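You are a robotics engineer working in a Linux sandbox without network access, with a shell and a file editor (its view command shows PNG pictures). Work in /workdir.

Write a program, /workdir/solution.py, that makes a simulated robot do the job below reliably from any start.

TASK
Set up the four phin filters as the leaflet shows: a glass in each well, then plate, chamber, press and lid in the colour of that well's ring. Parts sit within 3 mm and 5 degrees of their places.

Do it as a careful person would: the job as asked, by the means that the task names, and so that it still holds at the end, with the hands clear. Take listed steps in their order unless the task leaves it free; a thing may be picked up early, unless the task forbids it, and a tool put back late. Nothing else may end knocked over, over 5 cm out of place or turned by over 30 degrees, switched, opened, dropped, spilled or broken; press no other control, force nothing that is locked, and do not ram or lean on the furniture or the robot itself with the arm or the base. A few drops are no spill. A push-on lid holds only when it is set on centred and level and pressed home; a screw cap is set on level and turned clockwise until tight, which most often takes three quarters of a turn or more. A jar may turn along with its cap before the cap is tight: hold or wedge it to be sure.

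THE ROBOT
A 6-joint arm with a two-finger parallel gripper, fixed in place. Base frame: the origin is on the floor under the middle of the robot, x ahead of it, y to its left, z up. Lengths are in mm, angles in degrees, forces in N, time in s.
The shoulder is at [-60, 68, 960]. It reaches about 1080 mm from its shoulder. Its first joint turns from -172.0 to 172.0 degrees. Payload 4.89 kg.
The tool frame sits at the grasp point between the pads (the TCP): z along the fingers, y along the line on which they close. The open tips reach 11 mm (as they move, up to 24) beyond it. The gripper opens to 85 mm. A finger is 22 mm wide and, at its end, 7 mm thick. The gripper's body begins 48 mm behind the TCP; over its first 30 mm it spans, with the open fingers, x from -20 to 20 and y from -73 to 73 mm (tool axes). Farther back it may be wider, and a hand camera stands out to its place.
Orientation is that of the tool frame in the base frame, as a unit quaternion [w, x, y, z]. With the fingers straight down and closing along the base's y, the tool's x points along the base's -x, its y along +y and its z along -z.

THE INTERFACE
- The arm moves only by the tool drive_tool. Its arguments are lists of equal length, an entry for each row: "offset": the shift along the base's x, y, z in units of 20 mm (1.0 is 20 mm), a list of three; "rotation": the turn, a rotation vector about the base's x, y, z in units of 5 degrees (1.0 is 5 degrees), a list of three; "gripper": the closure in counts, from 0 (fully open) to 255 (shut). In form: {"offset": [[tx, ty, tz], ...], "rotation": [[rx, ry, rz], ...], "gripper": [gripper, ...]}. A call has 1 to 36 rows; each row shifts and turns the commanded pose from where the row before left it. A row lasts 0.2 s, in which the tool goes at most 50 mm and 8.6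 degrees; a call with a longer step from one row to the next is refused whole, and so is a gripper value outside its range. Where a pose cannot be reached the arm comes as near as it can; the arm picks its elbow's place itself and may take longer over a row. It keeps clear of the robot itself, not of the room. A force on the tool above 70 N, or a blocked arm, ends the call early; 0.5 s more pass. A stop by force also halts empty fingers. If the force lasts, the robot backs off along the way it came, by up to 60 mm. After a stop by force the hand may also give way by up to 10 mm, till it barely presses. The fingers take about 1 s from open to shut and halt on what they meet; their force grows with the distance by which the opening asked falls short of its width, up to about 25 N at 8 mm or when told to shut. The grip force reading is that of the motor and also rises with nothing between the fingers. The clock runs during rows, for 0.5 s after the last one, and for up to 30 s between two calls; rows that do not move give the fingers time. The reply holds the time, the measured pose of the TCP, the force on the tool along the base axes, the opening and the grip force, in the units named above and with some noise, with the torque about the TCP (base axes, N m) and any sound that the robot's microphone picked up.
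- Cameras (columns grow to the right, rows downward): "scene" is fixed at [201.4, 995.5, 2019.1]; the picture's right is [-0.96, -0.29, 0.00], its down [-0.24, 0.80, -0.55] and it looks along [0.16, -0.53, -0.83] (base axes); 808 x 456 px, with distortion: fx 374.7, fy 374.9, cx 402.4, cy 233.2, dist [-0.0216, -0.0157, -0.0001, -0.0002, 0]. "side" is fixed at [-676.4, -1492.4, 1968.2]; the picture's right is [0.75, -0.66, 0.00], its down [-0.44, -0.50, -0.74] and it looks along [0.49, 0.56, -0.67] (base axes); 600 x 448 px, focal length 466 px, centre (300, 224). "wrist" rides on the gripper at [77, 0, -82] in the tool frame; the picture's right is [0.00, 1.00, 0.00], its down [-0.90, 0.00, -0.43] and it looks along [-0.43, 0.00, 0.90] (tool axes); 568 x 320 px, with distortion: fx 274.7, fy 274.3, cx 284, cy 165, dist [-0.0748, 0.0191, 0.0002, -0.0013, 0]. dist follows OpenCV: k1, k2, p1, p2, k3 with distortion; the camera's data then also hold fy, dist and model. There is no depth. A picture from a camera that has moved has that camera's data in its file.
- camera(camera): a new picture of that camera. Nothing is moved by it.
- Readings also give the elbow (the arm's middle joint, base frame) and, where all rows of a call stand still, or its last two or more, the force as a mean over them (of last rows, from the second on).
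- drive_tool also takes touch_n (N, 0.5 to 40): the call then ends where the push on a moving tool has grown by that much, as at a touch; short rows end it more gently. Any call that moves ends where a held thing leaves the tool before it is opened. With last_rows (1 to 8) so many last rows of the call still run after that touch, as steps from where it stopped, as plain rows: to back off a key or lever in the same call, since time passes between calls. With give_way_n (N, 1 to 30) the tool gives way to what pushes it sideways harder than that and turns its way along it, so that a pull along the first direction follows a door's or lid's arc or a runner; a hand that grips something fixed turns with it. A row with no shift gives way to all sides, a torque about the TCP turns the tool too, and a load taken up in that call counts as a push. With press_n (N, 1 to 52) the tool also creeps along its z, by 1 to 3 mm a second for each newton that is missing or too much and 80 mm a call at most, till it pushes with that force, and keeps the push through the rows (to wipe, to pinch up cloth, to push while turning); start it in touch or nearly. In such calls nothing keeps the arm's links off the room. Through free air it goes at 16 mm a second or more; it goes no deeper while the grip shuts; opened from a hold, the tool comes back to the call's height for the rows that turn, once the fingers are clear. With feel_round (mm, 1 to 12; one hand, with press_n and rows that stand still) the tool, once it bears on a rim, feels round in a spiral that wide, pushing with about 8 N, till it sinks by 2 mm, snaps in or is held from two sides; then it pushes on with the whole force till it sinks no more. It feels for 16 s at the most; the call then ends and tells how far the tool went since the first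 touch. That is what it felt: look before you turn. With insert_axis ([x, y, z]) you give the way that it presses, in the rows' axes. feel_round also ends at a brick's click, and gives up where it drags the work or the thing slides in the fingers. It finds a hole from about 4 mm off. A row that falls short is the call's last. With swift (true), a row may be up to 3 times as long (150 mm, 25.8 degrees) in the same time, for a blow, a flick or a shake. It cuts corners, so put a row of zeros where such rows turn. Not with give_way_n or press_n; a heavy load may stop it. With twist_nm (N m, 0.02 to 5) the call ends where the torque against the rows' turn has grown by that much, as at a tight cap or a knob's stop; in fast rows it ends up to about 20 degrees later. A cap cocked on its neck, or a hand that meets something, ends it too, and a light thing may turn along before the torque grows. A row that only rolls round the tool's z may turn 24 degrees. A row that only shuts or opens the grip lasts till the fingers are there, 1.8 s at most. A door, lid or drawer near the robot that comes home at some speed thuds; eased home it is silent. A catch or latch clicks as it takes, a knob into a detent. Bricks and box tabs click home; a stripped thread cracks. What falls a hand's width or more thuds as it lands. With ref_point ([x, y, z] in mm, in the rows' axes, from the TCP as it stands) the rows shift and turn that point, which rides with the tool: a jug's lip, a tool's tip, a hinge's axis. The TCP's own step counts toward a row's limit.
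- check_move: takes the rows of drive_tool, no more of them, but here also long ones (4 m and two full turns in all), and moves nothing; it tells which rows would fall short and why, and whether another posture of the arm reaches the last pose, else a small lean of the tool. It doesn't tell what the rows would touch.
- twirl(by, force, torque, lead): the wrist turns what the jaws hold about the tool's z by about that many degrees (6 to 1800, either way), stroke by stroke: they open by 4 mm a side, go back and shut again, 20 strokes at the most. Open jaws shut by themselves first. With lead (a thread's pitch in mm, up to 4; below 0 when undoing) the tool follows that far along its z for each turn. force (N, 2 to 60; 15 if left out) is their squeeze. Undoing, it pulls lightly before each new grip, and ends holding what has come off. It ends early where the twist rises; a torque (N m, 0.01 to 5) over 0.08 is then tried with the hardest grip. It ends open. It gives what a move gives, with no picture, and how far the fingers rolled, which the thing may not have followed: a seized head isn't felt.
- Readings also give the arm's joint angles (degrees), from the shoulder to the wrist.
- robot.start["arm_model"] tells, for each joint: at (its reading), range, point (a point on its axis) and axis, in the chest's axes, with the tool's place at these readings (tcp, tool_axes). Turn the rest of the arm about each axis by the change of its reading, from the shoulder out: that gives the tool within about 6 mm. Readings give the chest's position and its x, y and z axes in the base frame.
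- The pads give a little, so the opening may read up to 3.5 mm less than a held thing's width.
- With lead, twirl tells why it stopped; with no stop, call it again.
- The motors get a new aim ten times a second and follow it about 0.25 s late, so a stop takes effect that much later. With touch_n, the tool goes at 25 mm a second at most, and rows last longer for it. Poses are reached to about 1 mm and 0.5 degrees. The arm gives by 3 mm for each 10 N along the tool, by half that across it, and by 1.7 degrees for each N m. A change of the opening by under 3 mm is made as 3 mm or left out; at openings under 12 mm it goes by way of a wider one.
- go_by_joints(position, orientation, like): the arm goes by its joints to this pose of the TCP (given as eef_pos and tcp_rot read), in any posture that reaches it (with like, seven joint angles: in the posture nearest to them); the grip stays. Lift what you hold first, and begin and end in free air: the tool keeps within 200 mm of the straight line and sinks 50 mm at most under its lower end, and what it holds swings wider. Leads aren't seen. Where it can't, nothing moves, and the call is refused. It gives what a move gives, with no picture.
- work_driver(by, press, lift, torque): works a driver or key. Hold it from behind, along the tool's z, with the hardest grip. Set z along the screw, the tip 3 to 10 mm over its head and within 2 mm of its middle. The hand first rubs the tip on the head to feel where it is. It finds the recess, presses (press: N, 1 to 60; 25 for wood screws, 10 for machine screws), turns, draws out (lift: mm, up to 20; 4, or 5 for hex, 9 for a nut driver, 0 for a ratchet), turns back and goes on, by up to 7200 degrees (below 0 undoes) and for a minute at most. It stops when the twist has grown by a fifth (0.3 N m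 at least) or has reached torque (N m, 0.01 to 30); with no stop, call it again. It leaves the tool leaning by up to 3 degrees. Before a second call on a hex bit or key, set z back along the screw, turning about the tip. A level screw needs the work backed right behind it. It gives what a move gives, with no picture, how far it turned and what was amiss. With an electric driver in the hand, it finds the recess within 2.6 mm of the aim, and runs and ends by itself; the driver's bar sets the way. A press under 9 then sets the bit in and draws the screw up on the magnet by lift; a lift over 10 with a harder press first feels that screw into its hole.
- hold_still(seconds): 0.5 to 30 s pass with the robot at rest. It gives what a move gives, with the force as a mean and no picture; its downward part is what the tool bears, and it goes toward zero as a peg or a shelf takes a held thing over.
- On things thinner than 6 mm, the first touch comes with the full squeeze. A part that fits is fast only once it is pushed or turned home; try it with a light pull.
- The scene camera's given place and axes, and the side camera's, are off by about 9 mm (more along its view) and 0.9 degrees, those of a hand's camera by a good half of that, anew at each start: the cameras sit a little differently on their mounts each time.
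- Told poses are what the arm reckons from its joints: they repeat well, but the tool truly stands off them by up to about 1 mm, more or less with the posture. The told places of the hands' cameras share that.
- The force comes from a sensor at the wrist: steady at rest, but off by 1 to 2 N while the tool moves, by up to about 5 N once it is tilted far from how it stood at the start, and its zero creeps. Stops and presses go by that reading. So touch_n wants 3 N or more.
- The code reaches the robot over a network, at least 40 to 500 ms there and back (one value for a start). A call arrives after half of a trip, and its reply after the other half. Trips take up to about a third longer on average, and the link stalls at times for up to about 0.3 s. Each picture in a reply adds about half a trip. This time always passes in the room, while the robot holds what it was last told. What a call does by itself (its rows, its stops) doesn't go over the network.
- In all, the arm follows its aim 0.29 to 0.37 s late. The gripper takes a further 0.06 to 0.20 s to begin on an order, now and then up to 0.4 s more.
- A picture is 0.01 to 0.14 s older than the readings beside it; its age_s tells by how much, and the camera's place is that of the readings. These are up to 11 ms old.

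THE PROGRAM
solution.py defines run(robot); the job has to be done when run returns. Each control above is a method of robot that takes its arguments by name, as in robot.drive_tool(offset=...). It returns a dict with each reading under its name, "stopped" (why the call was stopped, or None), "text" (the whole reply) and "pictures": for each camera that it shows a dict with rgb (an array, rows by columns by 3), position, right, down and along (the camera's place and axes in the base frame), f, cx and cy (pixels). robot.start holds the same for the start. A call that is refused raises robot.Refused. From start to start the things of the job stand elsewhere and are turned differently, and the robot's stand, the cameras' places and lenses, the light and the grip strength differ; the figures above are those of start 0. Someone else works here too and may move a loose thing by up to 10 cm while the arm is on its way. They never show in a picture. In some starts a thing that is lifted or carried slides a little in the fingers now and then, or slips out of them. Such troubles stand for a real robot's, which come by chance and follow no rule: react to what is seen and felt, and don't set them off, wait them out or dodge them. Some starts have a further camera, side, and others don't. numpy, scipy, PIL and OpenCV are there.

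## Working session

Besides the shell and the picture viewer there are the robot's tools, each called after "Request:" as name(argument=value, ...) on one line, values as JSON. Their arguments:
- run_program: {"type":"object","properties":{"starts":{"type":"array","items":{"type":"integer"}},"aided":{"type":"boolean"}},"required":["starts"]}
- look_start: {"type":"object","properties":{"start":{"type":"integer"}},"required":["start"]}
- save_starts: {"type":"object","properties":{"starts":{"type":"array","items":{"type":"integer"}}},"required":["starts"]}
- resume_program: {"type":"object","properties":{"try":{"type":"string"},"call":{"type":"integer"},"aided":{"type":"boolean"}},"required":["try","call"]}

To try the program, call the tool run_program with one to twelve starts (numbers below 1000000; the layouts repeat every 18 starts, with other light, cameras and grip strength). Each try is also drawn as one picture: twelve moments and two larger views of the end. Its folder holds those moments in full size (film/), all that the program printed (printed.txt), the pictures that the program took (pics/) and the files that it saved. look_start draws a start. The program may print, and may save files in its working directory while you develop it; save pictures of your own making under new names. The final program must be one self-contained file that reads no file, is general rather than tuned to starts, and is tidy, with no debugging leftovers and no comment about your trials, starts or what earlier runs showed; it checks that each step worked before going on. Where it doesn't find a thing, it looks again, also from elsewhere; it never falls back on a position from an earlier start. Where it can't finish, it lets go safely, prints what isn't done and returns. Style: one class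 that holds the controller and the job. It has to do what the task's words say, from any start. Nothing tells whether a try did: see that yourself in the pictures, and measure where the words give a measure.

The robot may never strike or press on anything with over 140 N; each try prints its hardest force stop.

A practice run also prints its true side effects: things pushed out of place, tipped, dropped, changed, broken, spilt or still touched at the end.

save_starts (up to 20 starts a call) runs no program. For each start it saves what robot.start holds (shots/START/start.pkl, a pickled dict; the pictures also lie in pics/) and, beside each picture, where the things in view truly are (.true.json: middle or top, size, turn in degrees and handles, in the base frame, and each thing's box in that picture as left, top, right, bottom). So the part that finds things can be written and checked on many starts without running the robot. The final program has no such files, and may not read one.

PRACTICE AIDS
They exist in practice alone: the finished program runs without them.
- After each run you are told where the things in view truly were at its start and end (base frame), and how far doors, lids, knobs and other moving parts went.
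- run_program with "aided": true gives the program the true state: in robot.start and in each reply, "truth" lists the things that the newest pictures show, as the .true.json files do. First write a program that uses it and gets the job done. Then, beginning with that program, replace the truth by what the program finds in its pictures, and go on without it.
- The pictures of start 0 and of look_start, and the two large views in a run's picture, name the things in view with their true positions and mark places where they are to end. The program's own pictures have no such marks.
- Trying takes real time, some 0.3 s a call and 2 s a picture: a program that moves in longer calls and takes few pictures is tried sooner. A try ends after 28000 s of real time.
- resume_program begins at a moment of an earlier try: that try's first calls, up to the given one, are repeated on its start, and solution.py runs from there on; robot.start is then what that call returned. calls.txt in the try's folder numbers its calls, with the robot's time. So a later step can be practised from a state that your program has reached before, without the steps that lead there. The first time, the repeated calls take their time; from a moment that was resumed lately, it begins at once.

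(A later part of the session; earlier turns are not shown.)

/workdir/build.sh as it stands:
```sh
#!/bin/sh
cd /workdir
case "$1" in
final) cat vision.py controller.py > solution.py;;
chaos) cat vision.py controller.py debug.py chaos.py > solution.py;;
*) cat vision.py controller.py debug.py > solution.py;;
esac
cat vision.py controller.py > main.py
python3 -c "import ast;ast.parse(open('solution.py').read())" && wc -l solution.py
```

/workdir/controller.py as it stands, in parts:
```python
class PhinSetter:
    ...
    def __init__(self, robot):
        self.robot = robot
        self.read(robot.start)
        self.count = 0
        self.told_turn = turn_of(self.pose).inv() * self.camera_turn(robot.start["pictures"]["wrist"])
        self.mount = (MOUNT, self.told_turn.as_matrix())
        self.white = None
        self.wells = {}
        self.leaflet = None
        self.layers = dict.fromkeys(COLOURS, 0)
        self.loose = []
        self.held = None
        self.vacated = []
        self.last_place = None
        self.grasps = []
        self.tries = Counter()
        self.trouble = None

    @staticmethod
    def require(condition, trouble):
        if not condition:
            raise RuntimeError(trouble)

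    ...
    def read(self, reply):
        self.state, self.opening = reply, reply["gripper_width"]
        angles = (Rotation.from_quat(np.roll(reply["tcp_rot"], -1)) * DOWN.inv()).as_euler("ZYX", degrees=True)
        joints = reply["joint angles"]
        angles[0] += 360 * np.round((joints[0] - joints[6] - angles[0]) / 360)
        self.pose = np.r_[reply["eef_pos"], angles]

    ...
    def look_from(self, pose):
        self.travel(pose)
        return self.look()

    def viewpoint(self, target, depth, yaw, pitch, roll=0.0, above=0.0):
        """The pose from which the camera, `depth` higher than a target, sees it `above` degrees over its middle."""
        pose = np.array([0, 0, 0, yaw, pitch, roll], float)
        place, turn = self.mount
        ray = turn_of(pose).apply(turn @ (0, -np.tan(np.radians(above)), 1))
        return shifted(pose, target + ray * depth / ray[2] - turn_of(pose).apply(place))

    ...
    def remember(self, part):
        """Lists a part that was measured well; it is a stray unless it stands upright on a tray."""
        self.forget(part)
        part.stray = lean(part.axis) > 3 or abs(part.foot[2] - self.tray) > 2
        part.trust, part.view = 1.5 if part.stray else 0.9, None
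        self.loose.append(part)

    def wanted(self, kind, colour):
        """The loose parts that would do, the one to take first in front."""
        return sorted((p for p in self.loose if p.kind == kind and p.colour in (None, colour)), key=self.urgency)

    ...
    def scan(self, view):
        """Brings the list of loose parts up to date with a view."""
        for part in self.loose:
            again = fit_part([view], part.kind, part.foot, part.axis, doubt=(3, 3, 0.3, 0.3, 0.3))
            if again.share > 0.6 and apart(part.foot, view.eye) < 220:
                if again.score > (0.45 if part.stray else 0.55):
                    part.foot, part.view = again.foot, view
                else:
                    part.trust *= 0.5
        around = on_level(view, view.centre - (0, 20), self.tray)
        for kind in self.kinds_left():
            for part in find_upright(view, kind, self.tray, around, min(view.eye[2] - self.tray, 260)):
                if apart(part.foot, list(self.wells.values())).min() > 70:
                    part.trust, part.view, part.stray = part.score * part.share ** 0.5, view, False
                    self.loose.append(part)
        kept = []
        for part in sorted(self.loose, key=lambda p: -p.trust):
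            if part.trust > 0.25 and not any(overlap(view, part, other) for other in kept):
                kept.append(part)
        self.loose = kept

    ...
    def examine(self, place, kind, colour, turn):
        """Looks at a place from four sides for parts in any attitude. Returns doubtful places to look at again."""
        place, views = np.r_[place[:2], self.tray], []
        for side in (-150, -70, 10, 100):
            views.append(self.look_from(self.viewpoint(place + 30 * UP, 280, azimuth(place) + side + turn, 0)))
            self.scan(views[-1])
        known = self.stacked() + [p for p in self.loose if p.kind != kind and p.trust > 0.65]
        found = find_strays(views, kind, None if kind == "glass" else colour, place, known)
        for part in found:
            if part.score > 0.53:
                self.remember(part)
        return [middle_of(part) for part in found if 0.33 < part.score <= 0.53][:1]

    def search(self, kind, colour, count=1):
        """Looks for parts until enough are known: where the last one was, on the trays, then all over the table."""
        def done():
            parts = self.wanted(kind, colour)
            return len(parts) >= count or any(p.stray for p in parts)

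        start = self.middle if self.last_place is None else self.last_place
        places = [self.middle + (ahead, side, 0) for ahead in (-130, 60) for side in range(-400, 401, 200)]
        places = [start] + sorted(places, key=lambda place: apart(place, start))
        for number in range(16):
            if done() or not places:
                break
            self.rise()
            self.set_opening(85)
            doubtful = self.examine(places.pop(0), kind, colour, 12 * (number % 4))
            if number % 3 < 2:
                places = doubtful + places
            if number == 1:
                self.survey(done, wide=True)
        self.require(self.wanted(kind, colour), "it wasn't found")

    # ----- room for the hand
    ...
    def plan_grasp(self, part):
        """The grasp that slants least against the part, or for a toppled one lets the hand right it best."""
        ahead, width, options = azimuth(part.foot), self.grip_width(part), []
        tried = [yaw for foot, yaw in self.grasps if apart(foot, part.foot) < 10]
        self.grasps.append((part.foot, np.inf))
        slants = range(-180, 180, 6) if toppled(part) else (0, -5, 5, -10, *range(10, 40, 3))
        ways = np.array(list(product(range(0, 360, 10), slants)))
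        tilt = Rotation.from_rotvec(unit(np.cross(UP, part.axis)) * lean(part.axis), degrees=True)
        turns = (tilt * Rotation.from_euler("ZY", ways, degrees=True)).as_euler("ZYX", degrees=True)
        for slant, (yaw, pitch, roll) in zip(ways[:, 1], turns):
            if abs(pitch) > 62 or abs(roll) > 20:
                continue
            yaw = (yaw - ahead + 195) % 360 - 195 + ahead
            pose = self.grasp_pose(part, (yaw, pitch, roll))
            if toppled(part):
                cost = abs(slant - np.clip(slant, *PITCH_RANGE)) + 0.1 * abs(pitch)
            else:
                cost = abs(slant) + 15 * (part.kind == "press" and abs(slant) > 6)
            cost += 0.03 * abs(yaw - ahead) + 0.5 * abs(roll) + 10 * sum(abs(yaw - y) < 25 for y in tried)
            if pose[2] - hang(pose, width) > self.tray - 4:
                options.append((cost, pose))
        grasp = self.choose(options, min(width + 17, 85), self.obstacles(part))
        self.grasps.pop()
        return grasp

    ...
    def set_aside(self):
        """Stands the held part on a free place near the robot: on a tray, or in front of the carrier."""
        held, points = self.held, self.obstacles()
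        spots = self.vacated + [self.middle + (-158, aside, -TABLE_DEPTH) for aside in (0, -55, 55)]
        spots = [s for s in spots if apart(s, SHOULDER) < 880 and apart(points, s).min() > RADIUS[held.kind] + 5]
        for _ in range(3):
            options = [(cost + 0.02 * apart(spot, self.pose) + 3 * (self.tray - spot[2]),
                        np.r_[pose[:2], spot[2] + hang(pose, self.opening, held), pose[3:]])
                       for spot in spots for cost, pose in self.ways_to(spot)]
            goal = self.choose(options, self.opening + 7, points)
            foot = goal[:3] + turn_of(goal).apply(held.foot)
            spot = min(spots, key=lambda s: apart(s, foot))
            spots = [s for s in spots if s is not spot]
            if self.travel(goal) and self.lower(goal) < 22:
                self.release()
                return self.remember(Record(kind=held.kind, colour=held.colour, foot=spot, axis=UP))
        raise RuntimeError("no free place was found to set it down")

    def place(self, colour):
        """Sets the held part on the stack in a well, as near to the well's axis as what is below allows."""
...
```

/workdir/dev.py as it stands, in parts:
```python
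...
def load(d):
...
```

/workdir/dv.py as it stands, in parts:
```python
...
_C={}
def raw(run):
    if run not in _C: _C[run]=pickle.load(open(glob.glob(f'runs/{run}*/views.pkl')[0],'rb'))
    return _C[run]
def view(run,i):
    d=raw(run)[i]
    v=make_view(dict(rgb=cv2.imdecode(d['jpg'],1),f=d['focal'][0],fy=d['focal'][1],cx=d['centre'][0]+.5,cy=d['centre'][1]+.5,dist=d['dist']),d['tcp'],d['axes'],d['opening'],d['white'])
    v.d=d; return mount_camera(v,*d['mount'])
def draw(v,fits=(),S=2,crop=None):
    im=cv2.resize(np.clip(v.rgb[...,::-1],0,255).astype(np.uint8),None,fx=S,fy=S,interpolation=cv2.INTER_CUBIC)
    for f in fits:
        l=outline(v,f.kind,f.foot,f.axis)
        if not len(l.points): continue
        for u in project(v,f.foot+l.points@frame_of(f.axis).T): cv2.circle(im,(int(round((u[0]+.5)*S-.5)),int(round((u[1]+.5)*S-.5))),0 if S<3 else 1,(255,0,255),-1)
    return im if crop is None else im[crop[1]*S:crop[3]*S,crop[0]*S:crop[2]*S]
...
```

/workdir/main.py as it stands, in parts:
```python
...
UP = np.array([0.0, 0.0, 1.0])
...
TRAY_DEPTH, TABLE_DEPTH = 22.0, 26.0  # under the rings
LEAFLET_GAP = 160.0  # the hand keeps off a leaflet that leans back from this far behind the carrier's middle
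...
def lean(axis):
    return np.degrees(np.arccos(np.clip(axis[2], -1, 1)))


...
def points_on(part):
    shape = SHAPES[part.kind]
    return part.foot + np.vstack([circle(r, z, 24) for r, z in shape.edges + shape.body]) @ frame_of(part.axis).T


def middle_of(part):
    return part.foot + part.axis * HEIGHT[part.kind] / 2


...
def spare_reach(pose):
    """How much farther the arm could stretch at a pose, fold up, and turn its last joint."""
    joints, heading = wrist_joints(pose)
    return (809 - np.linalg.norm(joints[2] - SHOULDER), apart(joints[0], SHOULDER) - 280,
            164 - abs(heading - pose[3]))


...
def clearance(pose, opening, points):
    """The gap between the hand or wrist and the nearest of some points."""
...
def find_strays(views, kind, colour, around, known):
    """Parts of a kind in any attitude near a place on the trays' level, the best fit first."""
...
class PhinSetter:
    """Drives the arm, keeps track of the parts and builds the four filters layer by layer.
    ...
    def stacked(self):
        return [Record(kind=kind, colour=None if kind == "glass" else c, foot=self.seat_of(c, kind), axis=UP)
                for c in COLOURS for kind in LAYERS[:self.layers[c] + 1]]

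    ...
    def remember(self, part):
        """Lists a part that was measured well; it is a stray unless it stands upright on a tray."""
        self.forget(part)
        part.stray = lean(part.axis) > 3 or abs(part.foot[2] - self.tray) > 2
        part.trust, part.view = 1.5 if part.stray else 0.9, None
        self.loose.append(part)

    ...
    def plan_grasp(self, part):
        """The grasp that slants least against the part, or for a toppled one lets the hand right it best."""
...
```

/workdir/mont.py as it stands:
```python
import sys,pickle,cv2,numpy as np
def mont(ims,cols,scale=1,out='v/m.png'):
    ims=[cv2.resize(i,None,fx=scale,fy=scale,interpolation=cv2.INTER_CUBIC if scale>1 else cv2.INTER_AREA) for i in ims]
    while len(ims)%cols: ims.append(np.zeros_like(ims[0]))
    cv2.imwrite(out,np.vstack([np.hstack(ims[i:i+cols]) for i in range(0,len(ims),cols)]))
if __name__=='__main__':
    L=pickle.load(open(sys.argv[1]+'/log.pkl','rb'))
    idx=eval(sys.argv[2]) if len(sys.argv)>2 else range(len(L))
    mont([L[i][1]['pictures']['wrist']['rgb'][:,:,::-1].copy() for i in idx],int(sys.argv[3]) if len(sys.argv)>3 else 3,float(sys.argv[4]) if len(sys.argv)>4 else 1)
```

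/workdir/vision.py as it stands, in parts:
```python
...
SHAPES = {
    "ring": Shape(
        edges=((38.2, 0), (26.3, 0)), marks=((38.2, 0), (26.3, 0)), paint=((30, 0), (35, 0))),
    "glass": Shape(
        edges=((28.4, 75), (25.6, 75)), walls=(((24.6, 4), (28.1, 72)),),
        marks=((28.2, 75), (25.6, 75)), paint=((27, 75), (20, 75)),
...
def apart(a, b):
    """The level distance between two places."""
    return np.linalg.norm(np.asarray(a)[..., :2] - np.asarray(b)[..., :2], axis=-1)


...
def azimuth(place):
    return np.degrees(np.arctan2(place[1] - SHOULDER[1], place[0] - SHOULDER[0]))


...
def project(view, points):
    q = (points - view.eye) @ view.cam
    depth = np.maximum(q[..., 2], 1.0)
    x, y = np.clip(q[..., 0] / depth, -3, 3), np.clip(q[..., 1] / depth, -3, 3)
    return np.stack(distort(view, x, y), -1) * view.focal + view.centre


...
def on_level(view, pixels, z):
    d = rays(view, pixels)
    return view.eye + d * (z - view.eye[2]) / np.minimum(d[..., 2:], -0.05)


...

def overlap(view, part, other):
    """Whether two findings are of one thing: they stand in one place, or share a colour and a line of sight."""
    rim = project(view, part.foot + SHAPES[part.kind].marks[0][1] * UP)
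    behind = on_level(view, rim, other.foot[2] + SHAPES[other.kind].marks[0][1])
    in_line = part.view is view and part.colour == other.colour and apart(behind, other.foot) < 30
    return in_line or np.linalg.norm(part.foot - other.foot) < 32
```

```bash
cd /workdir && grep -n "TROUBLE choose" -B8 -A3 runs/014_start28/log.txt | cut -c1-210 | head -40; echo; grep -n "DROP gold plate" -A16 runs/014_start25/log.txt | cut -c1-210;  echo; grep -n "DROP green chamber" -A45 runs/014_start25/log.txt | grep -v " layer " | cut -c1-210
```

```text
206-1146.4 p149 scan 0.4s 5 gr-li(383,593)0.93
207-1163.5 p150 at gr-li(383,593)0.93 [-1.4 -0.  -0. ] d [0.7 0.6 0.3] sc 0.79 w 14.0 gap 26
208-1168.4 p151 held green lid [-1.6  0.2 38.3] tilt [-0.2  0. ] sc 0.77 0.80 0.80 w 14.0 moved 0.3 0.1 
209-1168.4 p151 layer green chamber ok d [-0.6 -0.4  0.3] lean 0.2 sc 0.85 sh 1.00 
210-1172.5 p152 held green lid [-1.6  0.2 38.3] tilt [-0.   0.1] sc 0.70 0.75 0.75 w 14.0 moved 0.1 0.2 
211-1176.2 p152 lower miss -0.5 side [ 0.6 -0.6] at [457.2 364.6 905.9  42.6  -0.    0.1] w 14.0
212-1183.8 p153 layer green lid ok d [-0.4 -1.   0.4] lean 0.4 sc 0.85 sh 1.00 
213-1183.8 p153 == install ('green',) True [4, 4, 5, 4]
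214:1183.8 p153 TROUBLE choose ('gold',) RuntimeError('there is no room for the hand')
215-1183.8 p153 == install ('gold',) False [4, 4, 5, 4]
216-1193.6 p155 layer gold lid NO d [ 0.3  0.6 -2.1] lean 1.0 sc 0.54 sh 1.00 
217-1198.0 p156 layer gold lid NO d [-2.3  0.1  1.1] lean 1.7 sc 0.62 sh 1.00 
--
232-1265.4 p167 scan 0.3s 3 re-li(371,789)0.94
233-1277.5 p168 at re-li(371,789)0.94 [ 1.5 -0.   0. ] d [0.2 0.  0.2] sc 0.81 w 14.0 gap 134
234-1282.1 p169 held red lid [ 0.1  0.1 38.8] tilt [0.1 0.1] sc 0.81 0.83 0.83 w 14.0 moved 0.2 0.2 true [-0.  -0.9  0.1]
235-1282.1 p169 layer red chamber ok d [-0.5  0.6  0.3] lean 0.8 sc 0.85 sh 1.00 true [ 0.9 -0.8 -1. ]
236-1287.0 p170 held red lid [-0.   0.  38.8] tilt [0.1 0.1] sc 0.82 0.81 0.82 w 14.0 moved 0.2 0.1 true [-1.  -0.5 -0.6]
237-1290.7 p170 lower miss -0.4 side [0.6 0.3] at [554.8 477.1 906.5  44.    0.1   0.1] w 14.0
238-1298.5 p171 layer red lid ok d [-0.6 -0.6  0.7] lean 0.5 sc 0.85 sh 1.00 true [ 1.   0.4 -1.4]
239-1298.5 p171 == install ('red',) True [5, 4, 5, 5]
240:1298.5 p171 TROUBLE choose ('gold',) RuntimeError('there is no room for the hand')
241-1298.5 p171 == install ('gold',) False [5, 4, 5, 5]
242-1309.3 p173 layer gold lid NO d [ 0.1  0.4 -1.6] lean 0.8 sc 0.52 sh 1.00 
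243-1313.6 p174 layer gold lid NO d [-1.1  0.6  0.2] lean 2.4 sc 0.58 sh 1.00 

44: 294.7 p37 DROP gold plate [694.7 409.8 943.1  32.6   0.5   0. ]
45- 294.7 p37 TROUBLE travel ('gold',) RuntimeError('dropped')
46- 294.7 p37 == install ('gold',) False [1, 1, 1, 1]
47- 305.7 p39 layer gold plate NO d [ 2.4  2.4 -0.8] lean 1.2 sc 0.44 sh 1.00 
48- 310.1 p40 layer gold plate NO d [2.2 1.2 0.7] lean 0.6 sc 0.36 sh 1.00 
49- 316.2 p41 layer gold plate NO d [-3.6  0.  -1.5] lean 2.1 sc 0.37 sh 1.00 
50- 326.6 p42 scan 2.3s 16 re-pr(590,600)0.85 go-li(730,386)0.62
51- 333.2 p43 scan 2.0s 16 
52- 339.6 p44 scan 2.1s 15 
53- 346.3 p45 scan 2.3s 16 go-pl(727,394)0.63
54-   strays go-pl(726,392,739,t23)0.77
55- 374.0 p46 layer red glass ok d [ 0.7 -1.1 -0.1] lean 0.6 sc 0.96 sh 1.00 true [ 0.1  0.9 -0. ]
56- 377.0 p47 layer gold glass ok d [-0.1 -0.2 -0.5] lean 0.3 sc 0.92 sh 1.00 
57- 379.9 p48 layer green glass ok d [-0.1 -0.4 -0.2] lean 0.6 sc 0.94 sh 1.00 true [0.4 0.6 0.1]
58- 382.9 p49 layer blue glass ok d [ 0.3 -0.8 -0.2] lean 0.3 sc 0.93 sh 1.00 true [-0.   1.6  0. ]
59- 382.9 p49 == recover ('gold', 1) True [1, 1, 1, 1]
60- 382.9 p49 TROUBLE choose ('gold',) RuntimeError('there is no room for the hand')

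135: 713.5 p103 DROP green chamber [528.9 276.9 904.5  32.7  -0.    0.1]
136- 713.5 p103 TROUBLE travel ('green',) RuntimeError('dropped')
137- 713.5 p103 == install ('green',) False [3, 1, 2, 2]
141- 744.5 p108 scan 1.7s 12 go-ch(584,181)0.95 gr-ch(507,227)0.88
142- 750.5 p109 scan 1.4s 12 bl-li(438,157)0.98 gr-ch(507,228)0.88
143- 756.3 p110 scan 1.7s 12 bl-li(438,157)0.98 go-ch(583,181)0.95 gr-ch(507,227)0.95
144- 762.5 p111 scan 1.5s 12 bl-li(437,157)0.98 go-ch(584,181)0.98 go-li(452,60)0.95 gr-ch(507,227)0.95
145-   strays gr-ch(547,357,836,t132)0.48
150- 788.4 p115 == recover ('green', 2) True [3, 1, 2, 2]
151- 795.7 p116 scan 1.6s 12 go-ch(584,182)0.98 bl-ch(534,25)0.98 go-li(453,62)0.95
152- 809.8 p117 at bl-ch(534,25)0.98 [-3.  0. -0.] d [-0.1  0.1  0. ] sc 0.89 w 50.7 gap 50
153- 815.7 p118 held blue chamber [-0.5  0.2 53.2] tilt [ 0.3 -0.3] sc 0.86 0.86 0.86 w 50.7 moved 0.2 0.3 true [ 0.9  0.5 -1.6]
155- 821.9 p119 held blue chamber [-0.5  0.2 53.2] tilt [ 0.3 -0.3] sc 0.86 0.86 0.86 w 50.7 moved 0.1 0.1 true [ 0.8  1.6 -1.2]
156- 825.7 p119 lower miss 0.7 side [-0.2  1.1] at [544.5 482.9 872.9  44.9   0.3  -0.3] w 50.7
158- 833.3 p120 == install ('blue',) True [3, 1, 2, 3]
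159- 838.8 p121 scan 1.3s 11 go-ch(584,181)0.98 gr-ch(506,227)0.95
160- 852.6 p122 STOP stopped in row 8: the held thing left the tool; the commande [505.8 227.3 847.7  29.9  -0.2  -0.1] w 33.2 F [-0.8, 0.3, -0.7]
161- 853.7 p122 at gr-ch(506,227)0.95 [ 3.  0. -0.] d [0.1 0.3 0. ] sc 0.92 w 0.0 gap 18
162- 853.7 p122 TROUBLE _drive ('green',) RuntimeError('the part slipped out of the fingers')
163- 853.7 p122 == install ('green',) False [3, 1, 2, 3]
167- 886.9 p127 scan 1.8s 10 go-ch(584,181)0.98
168- 893.0 p128 scan 1.3s 10 bl-li(438,156)0.98
169- 898.6 p129 scan 1.6s 10 bl-li(438,157)0.98 go-ch(584,181)0.98 go-li(453,60)0.95
170- 904.8 p130 scan 1.7s 10 bl-li(437,157)0.98 go-ch(584,181)0.98 go-li(453,60)0.96
171-   strays gr-ch(495,181,758,t88)0.83 gr-ch(536,359,836,t130)0.54
175- 929.1 p133 == recover ('green', 2) True [3, 1, 2, 3]
176- 929.1 p133 TROUBLE choose ('green',) RuntimeError('there is no room for the hand')
177- 929.1 p133 == install ('green',) False [3, 1, 2, 3]
```

```bash
cd /workdir && sed -n 196,206p runs/014_start28/log.txt | cut -c1-200; sed -n 244,262p runs/014_start28/log.txt | cut -c1-200; grep -n "go-li" runs/014_start28/log.txt | sed 's/ scan.*\(go-li[^ ]*\).*/ \1/' | tr '\n' ';' ; cat dv.py; sed -n 176,200p runs/014_start25/log.txt | grep -v " layer " | cut -c1-200
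```

```text
1099.4 p143 layer green press ok d [-1.2  0.4 -0. ] lean 0.5 sc 0.63 sh 1.00 
1099.4 p143 == install ('green',) True [4, 4, 4, 3]
1104.9 p144 scan 0.9s 6 re-li(370,789)0.94 gr-li(383,592)0.92 bl-pr(377,690)0.86
1118.2 p145 at bl-pr(377,690)0.86 [ 4.6 -0.   0. ] d [0.1 0.  0. ] sc 0.77 w 12.8 gap 58
1122.8 p146 held blue press [-0.3 -0.2 59. ] tilt [-0.4  0.3] sc 0.77 0.78 0.78 w 12.8 moved 0.3 0.3 true [ 0.7 -0.2 -0.5]
1122.8 p146 layer blue chamber ok d [-0.3 -0.1  0.6] lean 0.3 sc 0.84 sh 1.00 true [ 0.6  0.4 -1.3]
1126.8 p147 held blue press [ 0.1 -0.4 59. ] tilt [-0.8  0.6] sc 0.72 0.73 0.73 w 12.8 moved 0.4 0.5 true [-0.   0.8 -0.3]
1133.6 p147 lower miss -0.3 side [0.5 0.4] at [450.5 469.1 881.7  50.2  -0.8   0.6] w 12.8
1141.8 p148 layer blue press ok d [ 0.3  0.9 -0. ] lean 0.3 sc 0.56 sh 1.00 true [-0.  -0.6 -0.7]
1141.8 p148 == install ('blue',) True [4, 4, 4, 4]
1146.4 p149 scan 0.4s 5 gr-li(383,593)0.93
1319.6 p175 layer gold lid NO d [ 2.6 -4.7  0.8] lean 2.4 sc 0.53 sh 1.00 
1322.6 p176 layer red lid ok d [-0.1 -0.5  0.2] lean 0.6 sc 0.97 sh 1.00 true [ 0.5  0.4 -0.9]
1325.5 p177 layer gold press ok d [-0.6  0.5 -0.1] lean 0.3 sc 0.72 sh 1.00 true [ 0.5  0.1 -0.7]
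1328.4 p178 layer green lid ok d [-0.2 -1.2 -0.1] lean 0.4 sc 0.95 sh 1.00 
1331.3 p179 layer blue lid ok d [ 0.5 -0.4  0.4] lean 0.6 sc 0.89 sh 1.00 true [ 0.7 -0.3 -1. ]
1331.3 p179 == recover ('gold', 4) True [5, 4, 5, 5]
1338.0 p180 scan 0.2s 2 go-li(375,94)0.97
1350.2 p181 at go-li(375,94)0.97 [ 3.3 -0.  -0. ] d [0.5 0.1 0.3] sc 0.89 w 14.0 gap 158
1355.3 p182 held gold lid [-0.4  0.  38.4] tilt [-0.  0.] sc 0.82 0.84 0.84 w 14.0 moved 0.1 0.1 true [-0.8 -1.  -0.6]
1355.3 p182 layer gold chamber ok d [-0.6 -0.2  0.5] lean 0.3 sc 0.86 sh 1.00 true [ 0.5 -0.2 -1.2]
1360.2 p183 held gold lid [-0.4  0.1 38.3] tilt [ 0.1 -0. ] sc 0.81 0.83 0.83 w 14.0 moved 0.1 0.1 true [-1.  -1.2 -0.5]
1364.0 p183 lower miss -0.3 side [ 0.6 -0.5] at [561.9 373.1 906.   36.6   0.1  -0. ] w 14.0
1371.7 p184 layer gold lid ok d [-0.6 -0.7  0.5] lean 0.4 sc 0.86 sh 1.00 true [ 0.5  0.4 -1.1]
1371.7 p184 == install ('gold',) True [5, 5, 5, 5]
1374.6 p185 layer red lid ok d [-0.6 -0.3  0.6] lean 0.6 sc 0.86 sh 1.00 true [ 1.   0.2 -1.2]
1377.5 p186 layer gold lid ok d [-0.5 -0.6  0.2] lean 0.5 sc 0.85 sh 1.00 true [ 0.4  0.3 -0.8]
1380.5 p187 layer green lid ok d [-0.3 -1.1  0.2] lean 0.6 sc 0.87 sh 1.00 
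1383.4 p188 layer blue lid ok d [ 0.3 -0.4  0.7] lean 0.7 sc 0.86 sh 1.00 true [ 1.  -0.3 -1.4]
1383.4 p188 == check_stacks () True [5, 5, 5, 5]
7:  83.6 p14 go-li(375,94)0.97;43: 281.0 p37 go-li(374,94)0.97;104: 591.9 p79 go-li(375,94)0.97;121: 690.5 p91 go-li(636,391)0.57;122: 696.2 p92 go-li(375,94)0.97;123: 701.7 p93 go-li(374,94)0.97;139: 780.5 p104 go-li(375,95)0.97;147: 833.7 p110 go-li(374,94)0.97;148: 839.2 p111 go-li(374,94)0.97;149: 844.6 p112 go-li(375,94)0.97;150: 850.3 p113 go-li(374,95)0.97;166: 934.9 p124 go-li(374,95)0.97;224:1221.6 p162 go-li(375,94)0.97;250:1338.0 p180 go-li(375,94)0.97;251:1350.2 p181 at go-li(375,94)0.97 [ 3.3 -0.  -0. ] d [0.5 0.1 0.3] sc 0.89 w 14.0 gap 158;import pickle,sys,glob,time
import numpy as np, cv2
from main import *
from mont import mont
np.set_printoptions(suppress=True,linewidth=200,precision=2)
_C={}
def raw(run):
    if run not in _C: _C[run]=pickle.load(open(glob.glob(f'runs/{run}*/views.pkl')[0],'rb'))
    return _C[run]
def view(run,i):
    d=raw(run)[i]
    v=make_view(dict(rgb=cv2.imdecode(d['jpg'],1),f=d['focal'][0],fy=d['focal'][1],cx=d['centre'][0]+.5,cy=d['centre'][1]+.5,dist=d['dist']),d['tcp'],d['axes'],d['opening'],d['white'])
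    v.d=d; return mount_camera(v,*d['mount'])
def draw(v,fits=(),S=2,crop=None):
    im=cv2.resize(np.clip(v.rgb[...,::-1],0,255).astype(np.uint8),None,fx=S,fy=S,interpolation=cv2.INTER_CUBIC)
    for f in fits:
        l=outline(v,f.kind,f.foot,f.axis)
        if not len(l.points): continue
        for u in project(v,f.foot+l.points@frame_of(f.axis).T): cv2.circle(im,(int(round((u[0]+.5)*S-.5)),int(round((u[1]+.5)*S-.5))),0 if S<3 else 1,(255,0,255),-1)
    return im if crop is None else im[crop[1]*S:crop[3]*S,crop[0]*S:crop[2]*S]
def show(run,idx,cols=3,scale=1):
    ims=[]
    for i in idx:
        im=draw(view(run,i),S=1); cv2.putText(im,str(i),(5,20),0,.7,(255,255,255),2); ims.append(im)
    mont(ims,cols,scale)
if __name__=='__main__': show(sys.argv[1],eval(sys.argv[2]),int(sys.argv[3]) if len(sys.argv)>3 else 3,float(sys.argv[4]) if len(sys.argv)>4 else 1)
 929.1 p133 TROUBLE choose ('green',) RuntimeError('there is no room for the hand')
 929.1 p133 == install ('green',) False [3, 1, 2, 3]
 958.7 p140 == recover ('green', 2) True [3, 1, 2, 3]
 958.7 p140 TROUBLE choose ('green',) RuntimeError('there is no room for the hand')
 958.7 p140 == install ('green',) False [3, 1, 2, 3]
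 987.8 p147 == recover ('green', 2) True [3, 1, 2, 3]
 994.5 p148 scan 1.3s 12 gr-ch(495,181,759,t88)1.50 bl-li(437,158)0.98 go-ch(584,180)0.98 go-li(452,61)0.96
1009.1 p149 at gr-ch(495,181,759,t88)1.50 [ 97.3 -27.6 -11.1] d [ 0.3 -0.3  0.9] sc 0.87 w 50.7 gap 8
1025.4 p149 lower miss -0.0 side [0.1 0.3] at [492.8 218.3 770.3 176.2  58.    0. ] w 50.7
1029.6 p149 TROUBLE choose ('green',) RuntimeError('there is no room for the hand')
1029.6 p149 == install ('green',) False [3, 1, 2, 3]
```

```bash
cd /workdir && cat > h.py <<'EOF'
from dv import *
def job(run,i):
    d=raw(run)[i]; j=PhinSetter.__new__(PhinSetter)
    j.wells=d['wells']; j.layers=d['layers']; j.mount=d['mount']; j.loose=[]; j.held=None; j.grasps=[]; j.vacated=[]
    j.leaflet=j.middle+(LEAFLET_GAP,0,-TABLE_DEPTH); j.tries=Counter(); return j
EOF
cat > t21.py <<'EOF'
from h import *
run='014_start25'
j=job(run,45); vs=[view(run,i) for i in (42,43,44,45)]
f=find_strays(vs,'plate','gold',np.r_[694.7,409.8,j.tray],j.stacked())
p=f[0]; print(p.foot,p.axis,p.score,j.middle,j.wells); j.remember(p)
old=j.choose
def ch(options,opening,points):
    print(len(options))
    r=[(clearance(q,opening,points),c,q[3:],min(spare_reach(q))) for c,q in options]
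    for x in sorted(r,key=lambda x:-x[0])[:5]: print(x)
    for x in sorted(r,key=lambda x:x[1])[:5]: print(x)
    return old(options,opening,points)
j.choose=ch
mont([draw(v,[p],S=1) for v in vs],2,1)
print(j.plan_grasp(p))
EOF
python3 t21.py 2>&1 | tail -16
```

```text
(np.float64(-38.86412259398375), np.float64(3.927201999518484), array([21.4 , 21.63,  7.31]), np.float64(41.8884533313726))
(np.float64(-38.8641225939839), np.float64(4.943020682900492), array([179.81, -22.75,   0.93]), np.float64(2.487852693310913))
Traceback (most recent call last):
  File "/workdir/t21.py", line 15, in <module>
    print(j.plan_grasp(p))
          ~~~~~~~~~~~~^^^
  File "/workdir/main.py", line 1005, in plan_grasp
    grasp = self.choose(options, min(width + 17, 85), self.obstacles(part))
  File "/workdir/t21.py", line 12, in ch
    return old(options,opening,points)
  File "/workdir/main.py", line 963, in choose
    self.require(best is not None, "there is no room for the hand")
    ~~~~~~~~~~~~^^^^^^^^^^^^^^^^^^^^^^^^^^^^^^^^^^^^^^^^^^^^^^^^^^^
  File "/workdir/main.py", line 577, in require
    raise RuntimeError(trouble)
RuntimeError: there is no room for the hand
```

View /workdir/v/m.png

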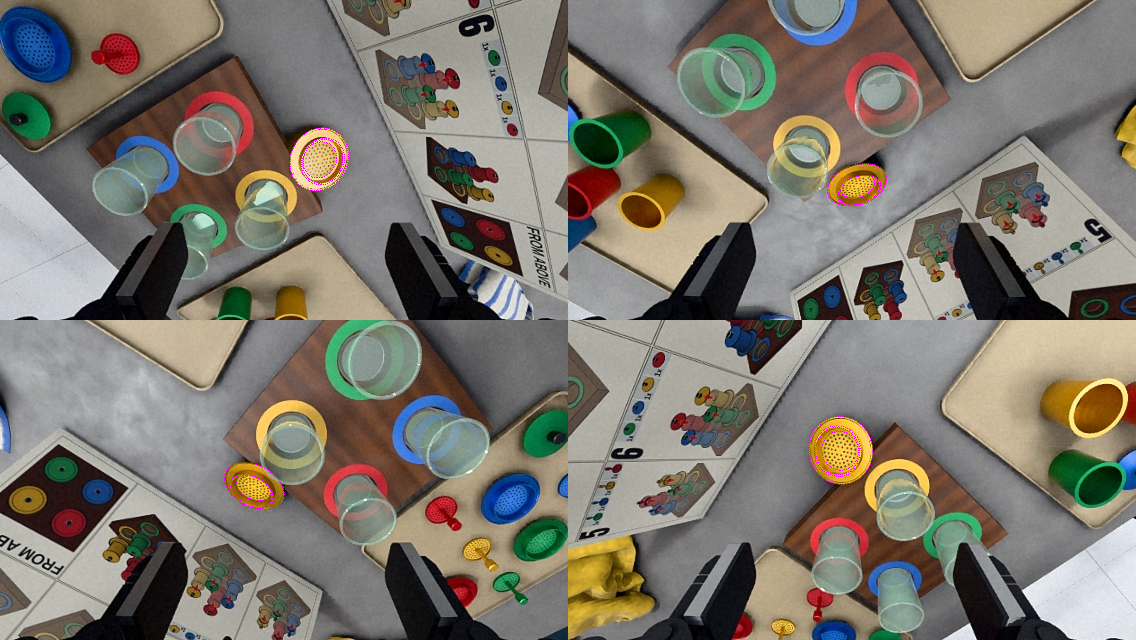

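```bash
cd /workdir && python3 - <<'EOF'
c=open('controller.py').read()
c=c.replace("else (0, -5, 5, -10, *range(10, 40, 3))","else (0, -5, 5, *range(-28, -9, 3), *range(10, 40, 3))")
c=c.replace('''cost = abs(slant) + 15 * (part.kind == "press" and abs(slant) > 6)''','''cost = abs(slant) + 15 * (slant < -10 or part.kind == "press" and abs(slant) > 6)''')
open('controller.py','w').write(c)
EOF
./build.sh; python3 t21.py 2>&1 | tail -16
```

```text
1295 solution.py
[725.9  392.2  739.38] [0.39 0.01 0.92] 0.7672631672559843 [597.45 431.46 756.36] {'red': array([649.13, 484.16, 756.36]), 'gold': array([650.19, 379.76, 756.36]), 'green': array([545.74, 378.77, 756.36]), 'blue': array([544.73, 483.16, 756.36])}
414
(np.float64(14.07801622681712), np.float64(38.33760047055288), array([ 0.16,  0.76, -0.86]), np.float64(131.7540466262484))
(np.float64(11.631245516778833), np.float64(41.33654812734866), array([ 0.21, -2.24, -0.86]), np.float64(143.41795260563185))
(np.float64(9.560612922674466), np.float64(35.33982826574066), array([ 0.12,  3.75, -0.86]), np.float64(119.86150049169896))
(np.float64(8.213486139953204), np.float64(42.14178714089984), array([ 9.27, -2.42,  3.01]), np.float64(151.48695708856576))
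(np.float64(6.834304753017867), np.float64(43.53064964127793), array([-8.85, -2.68, -4.7 ]), np.float64(132.422197796933))
(np.float64(-38.864122593983886), np.float64(1.3840564742076866), array([-0.19, 22.75, -0.93]), np.float64(41.8884533313726))
(np.float64(-38.864122593983886), np.float64(2.2237381982926436), array([10.65, 22.55,  3.26]), np.float64(41.8884533313726))
(np.float64(-38.864122593983865), np.float64(3.7813141301167956), array([-11.  ,  22.23,  -5.07]), np.float64(41.888453331372375))
(np.float64(-38.86412259398375), np.float64(3.927201999518484), array([21.4 , 21.63,  7.31]), np.float64(41.8884533313726))
(np.float64(-38.8641225939839), np.float64(4.943020682900492), array([179.81, -22.75,   0.93]), np.float64(2.487852693310913))
[736.42 392.7  770.94   0.12   3.75  -0.86]
```

```bash
cd /workdir && cat t18.py; grep -h "strays" runs/014_*/log.txt | grep -v "strays $" | awk 'NF>1' | cut -c1-150 | sort | uniq -c | sort -k3 | awk '{print $3,$4,$5}' | awk '{n=split($1,a,")"); if (a[2]>0.45) print}' | head -90
```

```text
from dv import *
import dv,stray,sys
cases=pickle.load(open('cases.pkl','rb'))
sel=eval(sys.argv[1]); ims=[]
for k in sel:
    c=cases[k]; d=c['d']; dv._C['x']=c['raw']; V=[view('x',i) for i in range(4)]
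    t0=time.time()
    known={t['name']:Record(kind=t['name'].split()[-1],colour=t['name'].split()[0],axis=UP,foot=np.r_[t['centre'][:2],t['foot_top_z'][0]]) for r in c['raw'] for t in r['truth'] if t['tilt']==0 and len(t['name'].split())==3 and d['kind'] not in t['name']}
    known=list(known.values())+[Record(kind='ring',colour=cc,foot=w,axis=UP) for cc,w in V[0].d['wells'].items()]
    F=stray.find_strays(V,d['kind'],d['colour'],d['spot'],known)
    K=[]
    for f in F:
        f.mid=f.foot+f.axis*HEIGHT[f.kind]/2
        if all(np.linalg.norm(f.mid-g.mid)>25 for g in K): K.append(f)
    def tr(f):
        t=min(c['T'],key=lambda t:np.linalg.norm(t['centre']-f.mid)); return 'e%.0f/%.0f'%(np.linalg.norm(t['centre']-f.mid),lean(f.axis)-t['tilt'])
    print(k,d['kind'],'%.0fs'%(time.time()-t0),' | '.join('%.2f %.2f #%d t%.0f %s'%(f.score,f.coarse,f.rank,lean(f.axis),tr(f)) for f in K[:3]),flush=True)
-gl(510,317,755,t0)0.81  
-gl(582,300,738,t11)0.75  
-gl(593,32,733,t1)0.78  
-gl(637,104,734,t0)0.82 -gl(702,33,733,t0)0.75 
-gl(675,176,733,t0)0.66  
bl-ch(421,174,790,t169)0.51 bl-ch(876,-33,780,t99)0.42 bl-ch(856,53,769,t76)0.41
bl-ch(428,133,834,t148)0.50 bl-ch(856,-5,773,t102)0.34 bl-ch(865,-1,784,t117)0.34
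bl-ch(432,172,795,t177)0.60  
bl-ch(434,175,796,t176)0.48 bl-ch(881,-33,791,t111)0.44 bl-ch(848,-24,771,t104)0.31
bl-ch(435,174,797,t175)0.50 bl-ch(853,-26,777,t114)0.34 bl-ch(860,-9,773,t112)0.34
bl-ch(438,172,798,t172)0.49 bl-ch(877,4,778,t103)0.42 bl-ch(875,-35,777,t99)0.41
bl-ch(438,173,798,t173)0.46 bl-ch(882,-34,790,t111)0.44 bl-ch(856,-5,773,t102)0.36
bl-ch(439,172,798,t171)0.48 bl-ch(431,144,830,t156)0.38 bl-ch(844,71,778,t83)0.35
bl-ch(445,42,734,t0)0.88  
bl-ch(475,71,734,t0)0.86  
bl-ch(559,465,837,t132)0.50 bl-ch(583,444,793,t152)0.43 
bl-ch(564,470,836,t130)0.50  
bl-ch(565,471,836,t130)0.48  
bl-ch(566,454,836,t144)0.46  
bl-ch(566,471,835,t130)0.49 bl-ch(581,441,792,t150)0.37 
bl-ch(569,446,775,t9)0.51  
bl-ch(570,471,835,t131)0.47  
bl-ch(570,474,838,t132)0.50  
bl-ch(570,475,838,t130)0.49  
bl-ch(571,475,838,t130)0.50  
bl-ch(571,475,838,t131)0.50  
bl-ch(571,475,838,t131)0.51  
bl-ch(571,475,838,t131)0.52  
bl-ch(576,449,778,t5)0.50  
bl-ch(576,451,780,t4)0.48  
bl-ch(576,452,781,t2)0.46  
bl-ch(576,456,779,t3)0.48  
bl-ch(576,456,779,t4)0.50  
bl-ch(577,449,777,t4)0.48  
bl-ch(577,449,777,t5)0.49  
bl-ch(577,449,777,t5)0.50  
bl-ch(577,455,779,t3)0.48  
bl-ch(577,455,779,t4)0.46  
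bl-ch(577,456,779,t3)0.49  
bl-ch(577,456,779,t4)0.48  
bl-ch(578,449,777,t5)0.49  
bl-ch(578,454,779,t4)0.47  
bl-ch(578,455,779,t5)0.50  
bl-ch(578,456,779,t5)0.51  
bl-ch(579,453,779,t3)0.46  
bl-ch(579,454,779,t5)0.49  
bl-ch(580,452,780,t10)0.48  
bl-ch(580,454,779,t6)0.50  
bl-ch(580,454,779,t6)0.51  
bl-ch(581,457,775,t5)0.49  
bl-ch(581,457,775,t6)0.50  
bl-ch(594,438,838,t129)0.48  
bl-ch(594,444,834,t131)0.46  
bl-ch(594,444,834,t131)0.47  
bl-ch(596,449,836,t132)0.46  
bl-ch(596,450,836,t131)0.46  
bl-ch(597,443,837,t130)0.46  
bl-ch(597,450,836,t131)0.46  
bl-ch(598,447,837,t131)0.46  
bl-ch(598,447,837,t131)0.48  
bl-ch(598,448,837,t131)0.47  
bl-ch(867,-7,777,t115)0.46 bl-ch(882,33,763,t75)0.32 bl-ch(860,84,784,t61)0.32
bl-ch(872,1,784,t110)0.48 bl-ch(867,85,779,t107)0.37 bl-ch(836,-47,761,t88)0.30
bl-ch(877,3,780,t106)0.47  
bl-ch(887,-4,787,t113)0.47 bl-ch(878,24,778,t109)0.33 bl-ch(855,32,813,t119)0.30
bl-ch(901,9,774,t104)0.48 bl-ch(860,55,772,t80)0.41 bl-ch(860,86,762,t88)0.38
bl-ch(901,9,774,t104)0.48 bl-ch(882,4,785,t111)0.38 bl-ch(864,82,769,t95)0.35
bl-ch(902,7,772,t102)0.47 bl-ch(860,75,768,t82)0.39 
go-pl(555,462,756,t1)0.67  
go-pl(726,392,739,t23)0.77  
go-pr(557,574,735,t1)0.76  
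gr-ch(460,345,833,t131)0.51  
gr-ch(495,181,758,t88)0.83 gr-ch(536,359,836,t130)0.54 
gr-ch(547,357,836,t132)0.48  
gr-li(430,590,735,t1)0.91  
gr-li(583,458,874,t0)0.89 gr-li(587,341,804,t123)0.39 gr-li(575,359,832,t112)0.23
gr-li(587,488,779,t141)0.49 gr-li(538,417,813,t133)0.35 gr-li(559,434,829,t81)0.29
gr-li(587,488,779,t141)0.50 gr-li(530,429,812,t153)0.34 gr-li(559,434,836,t92)0.31
gr-li(587,488,779,t141)0.50 gr-li(535,431,808,t139)0.37 gr-li(556,432,824,t82)0.28
gr-li(587,488,779,t142)0.48 gr-li(535,426,805,t141)0.36 
gr-li(587,488,779,t142)0.49 gr-li(538,419,813,t133)0.32 
gr-li(587,488,779,t142)0.50 gr-li(530,432,807,t142)0.32 gr-li(556,432,824,t82)0.29
gr-li(587,488,779,t142)0.51 gr-li(535,431,807,t140)0.36 
gr-li(587,488,779,t142)0.57 gr-li(522,430,812,t152)0.40 gr-li(539,426,819,t124)0.28
gr-li(588,486,776,t134)0.47 gr-li(524,430,813,t158)0.40 gr-li(552,442,836,t103)0.31
gr-pl(516,807,734,t0)0.75  
gr-pl(601,620,744,t22)0.73  
gr-pr(550,725,733,t0)0.81 gr-pr(402,669,745,t32)0.25 gr-pr(410,663,753,t113)0.22
re-ch(537,270,758,t88)0.73  
re-ch(570,500,837,t131)0.47  
```

```bash
cd /workdir && cat > t22.py <<'EOF'
from dv import *
import dv,sys
cases=pickle.load(open('cases.pkl','rb'))
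for k in eval(sys.argv[1]):
    c=cases[k]; d=c['d']; dv._C['x']=c['raw']; V=[view('x',i) for i in range(4)]
    t0=time.time()
    known={t['name']:Record(kind=t['name'].split()[-1],colour=t['name'].split()[0],axis=UP,foot=np.r_[t['centre'][:2],t['foot_top_z'][0]]) for r in c['raw'] for t in r['truth'] if t['tilt']==0 and len(t['name'].split())==3 and d['kind'] not in t['name']}
    known=list(known.values())+[Record(kind='ring',colour=cc,foot=w,axis=UP) for cc,w in V[0].d['wells'].items()]
    F=find_strays(V,d['kind'],d['colour'],d['spot'],known)
    def tr(f):
        if not c['T']: return '?'
        t=min(c['T'],key=lambda t:np.linalg.norm(t['centre']-middle_of(f))); return 'e%.0f/%.0f'%(np.linalg.norm(t['centre']-middle_of(f)),lean(f.axis)-t['tilt'])
    print(k,d['kind'],'%.0fs'%(time.time()-t0),' | '.join('%.2f t%.0f z%.0f %s'%(f.score,lean(f.axis),points_on(f)[:,2].min(),tr(f)) for f in F[:3] if f.score>.4),flush=True)
EOF
export OMP_NUM_THREADS=1; python3 -c "import pickle;print(len(pickle.load(open('cases.pkl','rb'))))" 2>&1 | tail -1
(python3 t22.py "range(0,54,2)" > o1.txt 2>&1 & python3 t22.py "range(1,54,2)" > o2.txt 2>&1; wait); sort -n o1.txt o2.txt
```

```text
54
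0 glass 11s 0.71 t1 z734 e1/1
1 glass 9s 0.74 t1 z756 e1/1
2 plate 11s 0.74 t0 z734 e1/0
3 chamber 12s 0.81 t0 z734 e0/0
4 plate 11s 0.70 t18 z736 e1/-1
5 chamber 15s 0.67 t88 z754 e0/0
6 lid 9s 0.89 t1 z735 e1/1
7 press 12s 
8 lid 10s 0.83 t0 z758 e2/0
9 glass 9s 0.75 t1 z733 e88/1 | 0.67 t48 z729 e1/-1
10 glass 9s 0.79 t1 z729 e1/1 | 0.74 t0 z733 e213/0 | 0.65 t48 z729 e1/-1
11 plate 10s 0.78 t1 z733 e1/1
12 chamber 9s 0.77 t23 z729 e1/-0
13 plate 10s 0.75 t4 z733 e1/0
14 press 8s 
15 chamber 9s 0.85 t0 z734 e1/0
16 lid 7s 0.76 t135 z730 e0/-1
17 press 7s 0.80 t0 z757 e1/0 | 0.41 t50 z732 e198/50
18 lid 8s 0.86 t11 z731 e1/1
19 glass 8s 0.62 t1 z732 e2/1 | 0.47 t125 z734 e5/64
20 glass 8s 0.61 t86 z728 e2/-1
21 plate 12s 0.68 t11 z733 e2/0
22 chamber 11s 
23 plate 12s 0.58 t68 z732 e1/0
24 chamber 10s 0.74 t14 z733 e2/-1
25 lid 11s 0.75 t143 z733 e3/-0 | 0.49 t162 z771 e195/19
26 press 10s 0.65 t1 z756 e2/1 | 0.45 t154 z726 e30/154
27 lid 11s 0.86 t1 z734 e0/1
28 glass 11s 0.76 t1 z734 e1/1 | 0.72 t65 z740 e1/0
29 glass 11s 0.81 t15 z734 e0/-0 | 0.78 t0 z734 e179/-15
30 plate 14s 0.74 t17 z736 e1/-0
31 chamber 11s 0.82 t21 z731 e1/-0 | 0.45 t133 z778 e135/112
32 plate 14s 0.73 t173 z728 e3/-7
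33 chamber 12s 0.79 t88 z732 e0/0
34 lid 10s 0.73 t160 z732 e1/-3
35 press 11s 0.65 t111 z756 e0/1 | 0.47 t69 z757 e39/-41
36 lid 11s 0.89 t0 z735 e1/0
37 glass 11s 0.79 t1 z734 e89/1 | 0.66 t86 z733 e1/-1
38 glass 11s 0.77 t0 z734 e60/-86 | 0.60 t88 z732 e1/1 | 0.59 t86 z733 e1/0
39 plate 14s 0.73 t162 z745 e3/-4
40 chamber 12s 0.81 t104 z728 e1/-1
41 plate 11s 0.73 t15 z737 e1/0
42 chamber 12s 0.82 t88 z731 e1/0
43 lid 8s 
44 press 10s 0.78 t0 z735 e1/0
45 lid 10s 0.91 t0 z735 e1/0
46 glass 11s 0.72 t1 z733 e1/1 | 0.65 t3 z733 e1/1
47 glass 8s 0.69 t0 z733 e2/0 | 0.59 t2 z733 e2/0
48 plate 13s 0.73 t1 z733 e1/1
49 chamber 11s 0.64 t89 z731 e2/1
50 plate 12s 0.69 t12 z733 e1/-0
51 lid 9s 0.90 t0 z734 e0/0
52 press 8s 0.78 t12 z743 e1/0
53 lid 8s 0.87 t9 z783 e1/0 | 0.54 t171 z768 e54/162
```

```bash
cd /workdir && python3 - <<'EOF'
v=open('vision.py').read(); c=open('controller.py').read()
def rep(s,a,b):
    assert s.count(a)==1,(a,s.count(a)); return s.replace(a,b)
v=rep(v,'''def overlap(view, part, other):
    """Whether two findings are of one thing: they stand in one place, or share a colour and a line of sight."""
    rim = project(view, part.foot + SHAPES[part.kind].marks[0][1] * UP)
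    behind = on_level(view, rim, other.foot[2] + SHAPES[other.kind].marks[0][1])
    in_line = part.view is view and part.colour == other.colour and apart(behind, other.foot) < 30
    return in_line or np.linalg.norm(part.foot - other.foot) < 32
''','''def rivals(view, part, other):
    """Whether two findings can't both be true: they share a place, a colour and a kind, or a colour and a ray."""
    rim = project(view, part.foot + SHAPES[part.kind].marks[0][1] * UP)
    behind = on_level(view, rim, other.foot[2] + SHAPES[other.kind].marks[0][1])
    in_line = part.view is view and apart(behind, other.foot) < 30
    twins = part.kind == other.kind != "glass"
    return part.colour == other.colour and (in_line or twins) or np.linalg.norm(part.foot - other.foot) < 32
''')
c=rep(c,"not any(overlap(view, part, other) for other in kept)","not any(rivals(view, part, other) for other in kept)")
c=rep(c,'''        part.trust, part.view = 1.5 if part.stray else 0.9, None
''','''        part.trust, part.view = part.score + 0.2, None
''')
c=rep(c,"Record(kind=held.kind, colour=held.colour, foot=spot, axis=UP))","Record(kind=held.kind, colour=held.colour, foot=spot, axis=UP, score=0.4))")
c=rep(c,'''        place, views = np.r_[place[:2], self.tray], []
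        for side in (-150, -70, 10, 100):
            views.append(self.look_from(self.viewpoint(place + 30 * UP, 280, azimuth(place) + side + turn, 0)))
''','''        place, views = np.r_[place[:2], self.tray], []
        pitch = 14 if apart(place, self.middle) < 40 else 0
        for side in (-150, -70, 10, 100):
            views.append(self.look_from(self.viewpoint(place + 30 * UP, 280, azimuth(place) + side + turn, pitch)))
''')
c=rep(c,'''            if part.score > 0.53:
                self.remember(part)
        return [middle_of(part) for part in found if 0.33 < part.score <= 0.53][:1]
''','''            if part.score > 0.57 and (part.kind == "glass" or part is found[0]):
                self.remember(part)
        return [middle_of(part) for part in found if 0.4 < part.score <= 0.57][:1]
''')
c=rep(c,'''        start = self.middle if self.last_place is None else self.last_place
        places = [self.middle + (ahead, side, 0) for ahead in (-130, 60) for side in range(-400, 401, 200)]
        places = [start] + sorted(places, key=lambda place: apart(place, start))
        for number in range(16):
            if done() or not places:
                break
''','''        start = self.middle if self.last_place is None else self.last_place
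        places = [self.middle + (ahead, side, 0) for ahead in (-150, 90) for side in range(-400, 401, 200)]
        places = [start] + sorted(places + [self.middle], key=lambda place: apart(place, start))
        for number in range(18 if self.vain_searches[kind, colour] < 2 else 0):
            if done() or not places:
                break
''')
c=rep(c,'''        self.require(self.wanted(kind, colour), "it wasn't found")
''','''        self.vain_searches[kind, colour] += not done()
        self.require(self.wanted(kind, colour), "it wasn't found")
''')
c=rep(c,'''        self.tries = Counter()
''','''        self.tries = Counter()
        self.vain_searches = Counter()
''')
open('vision.py','w').write(v); open('controller.py','w').write(c)
EOF
```

```text
(no output)
```

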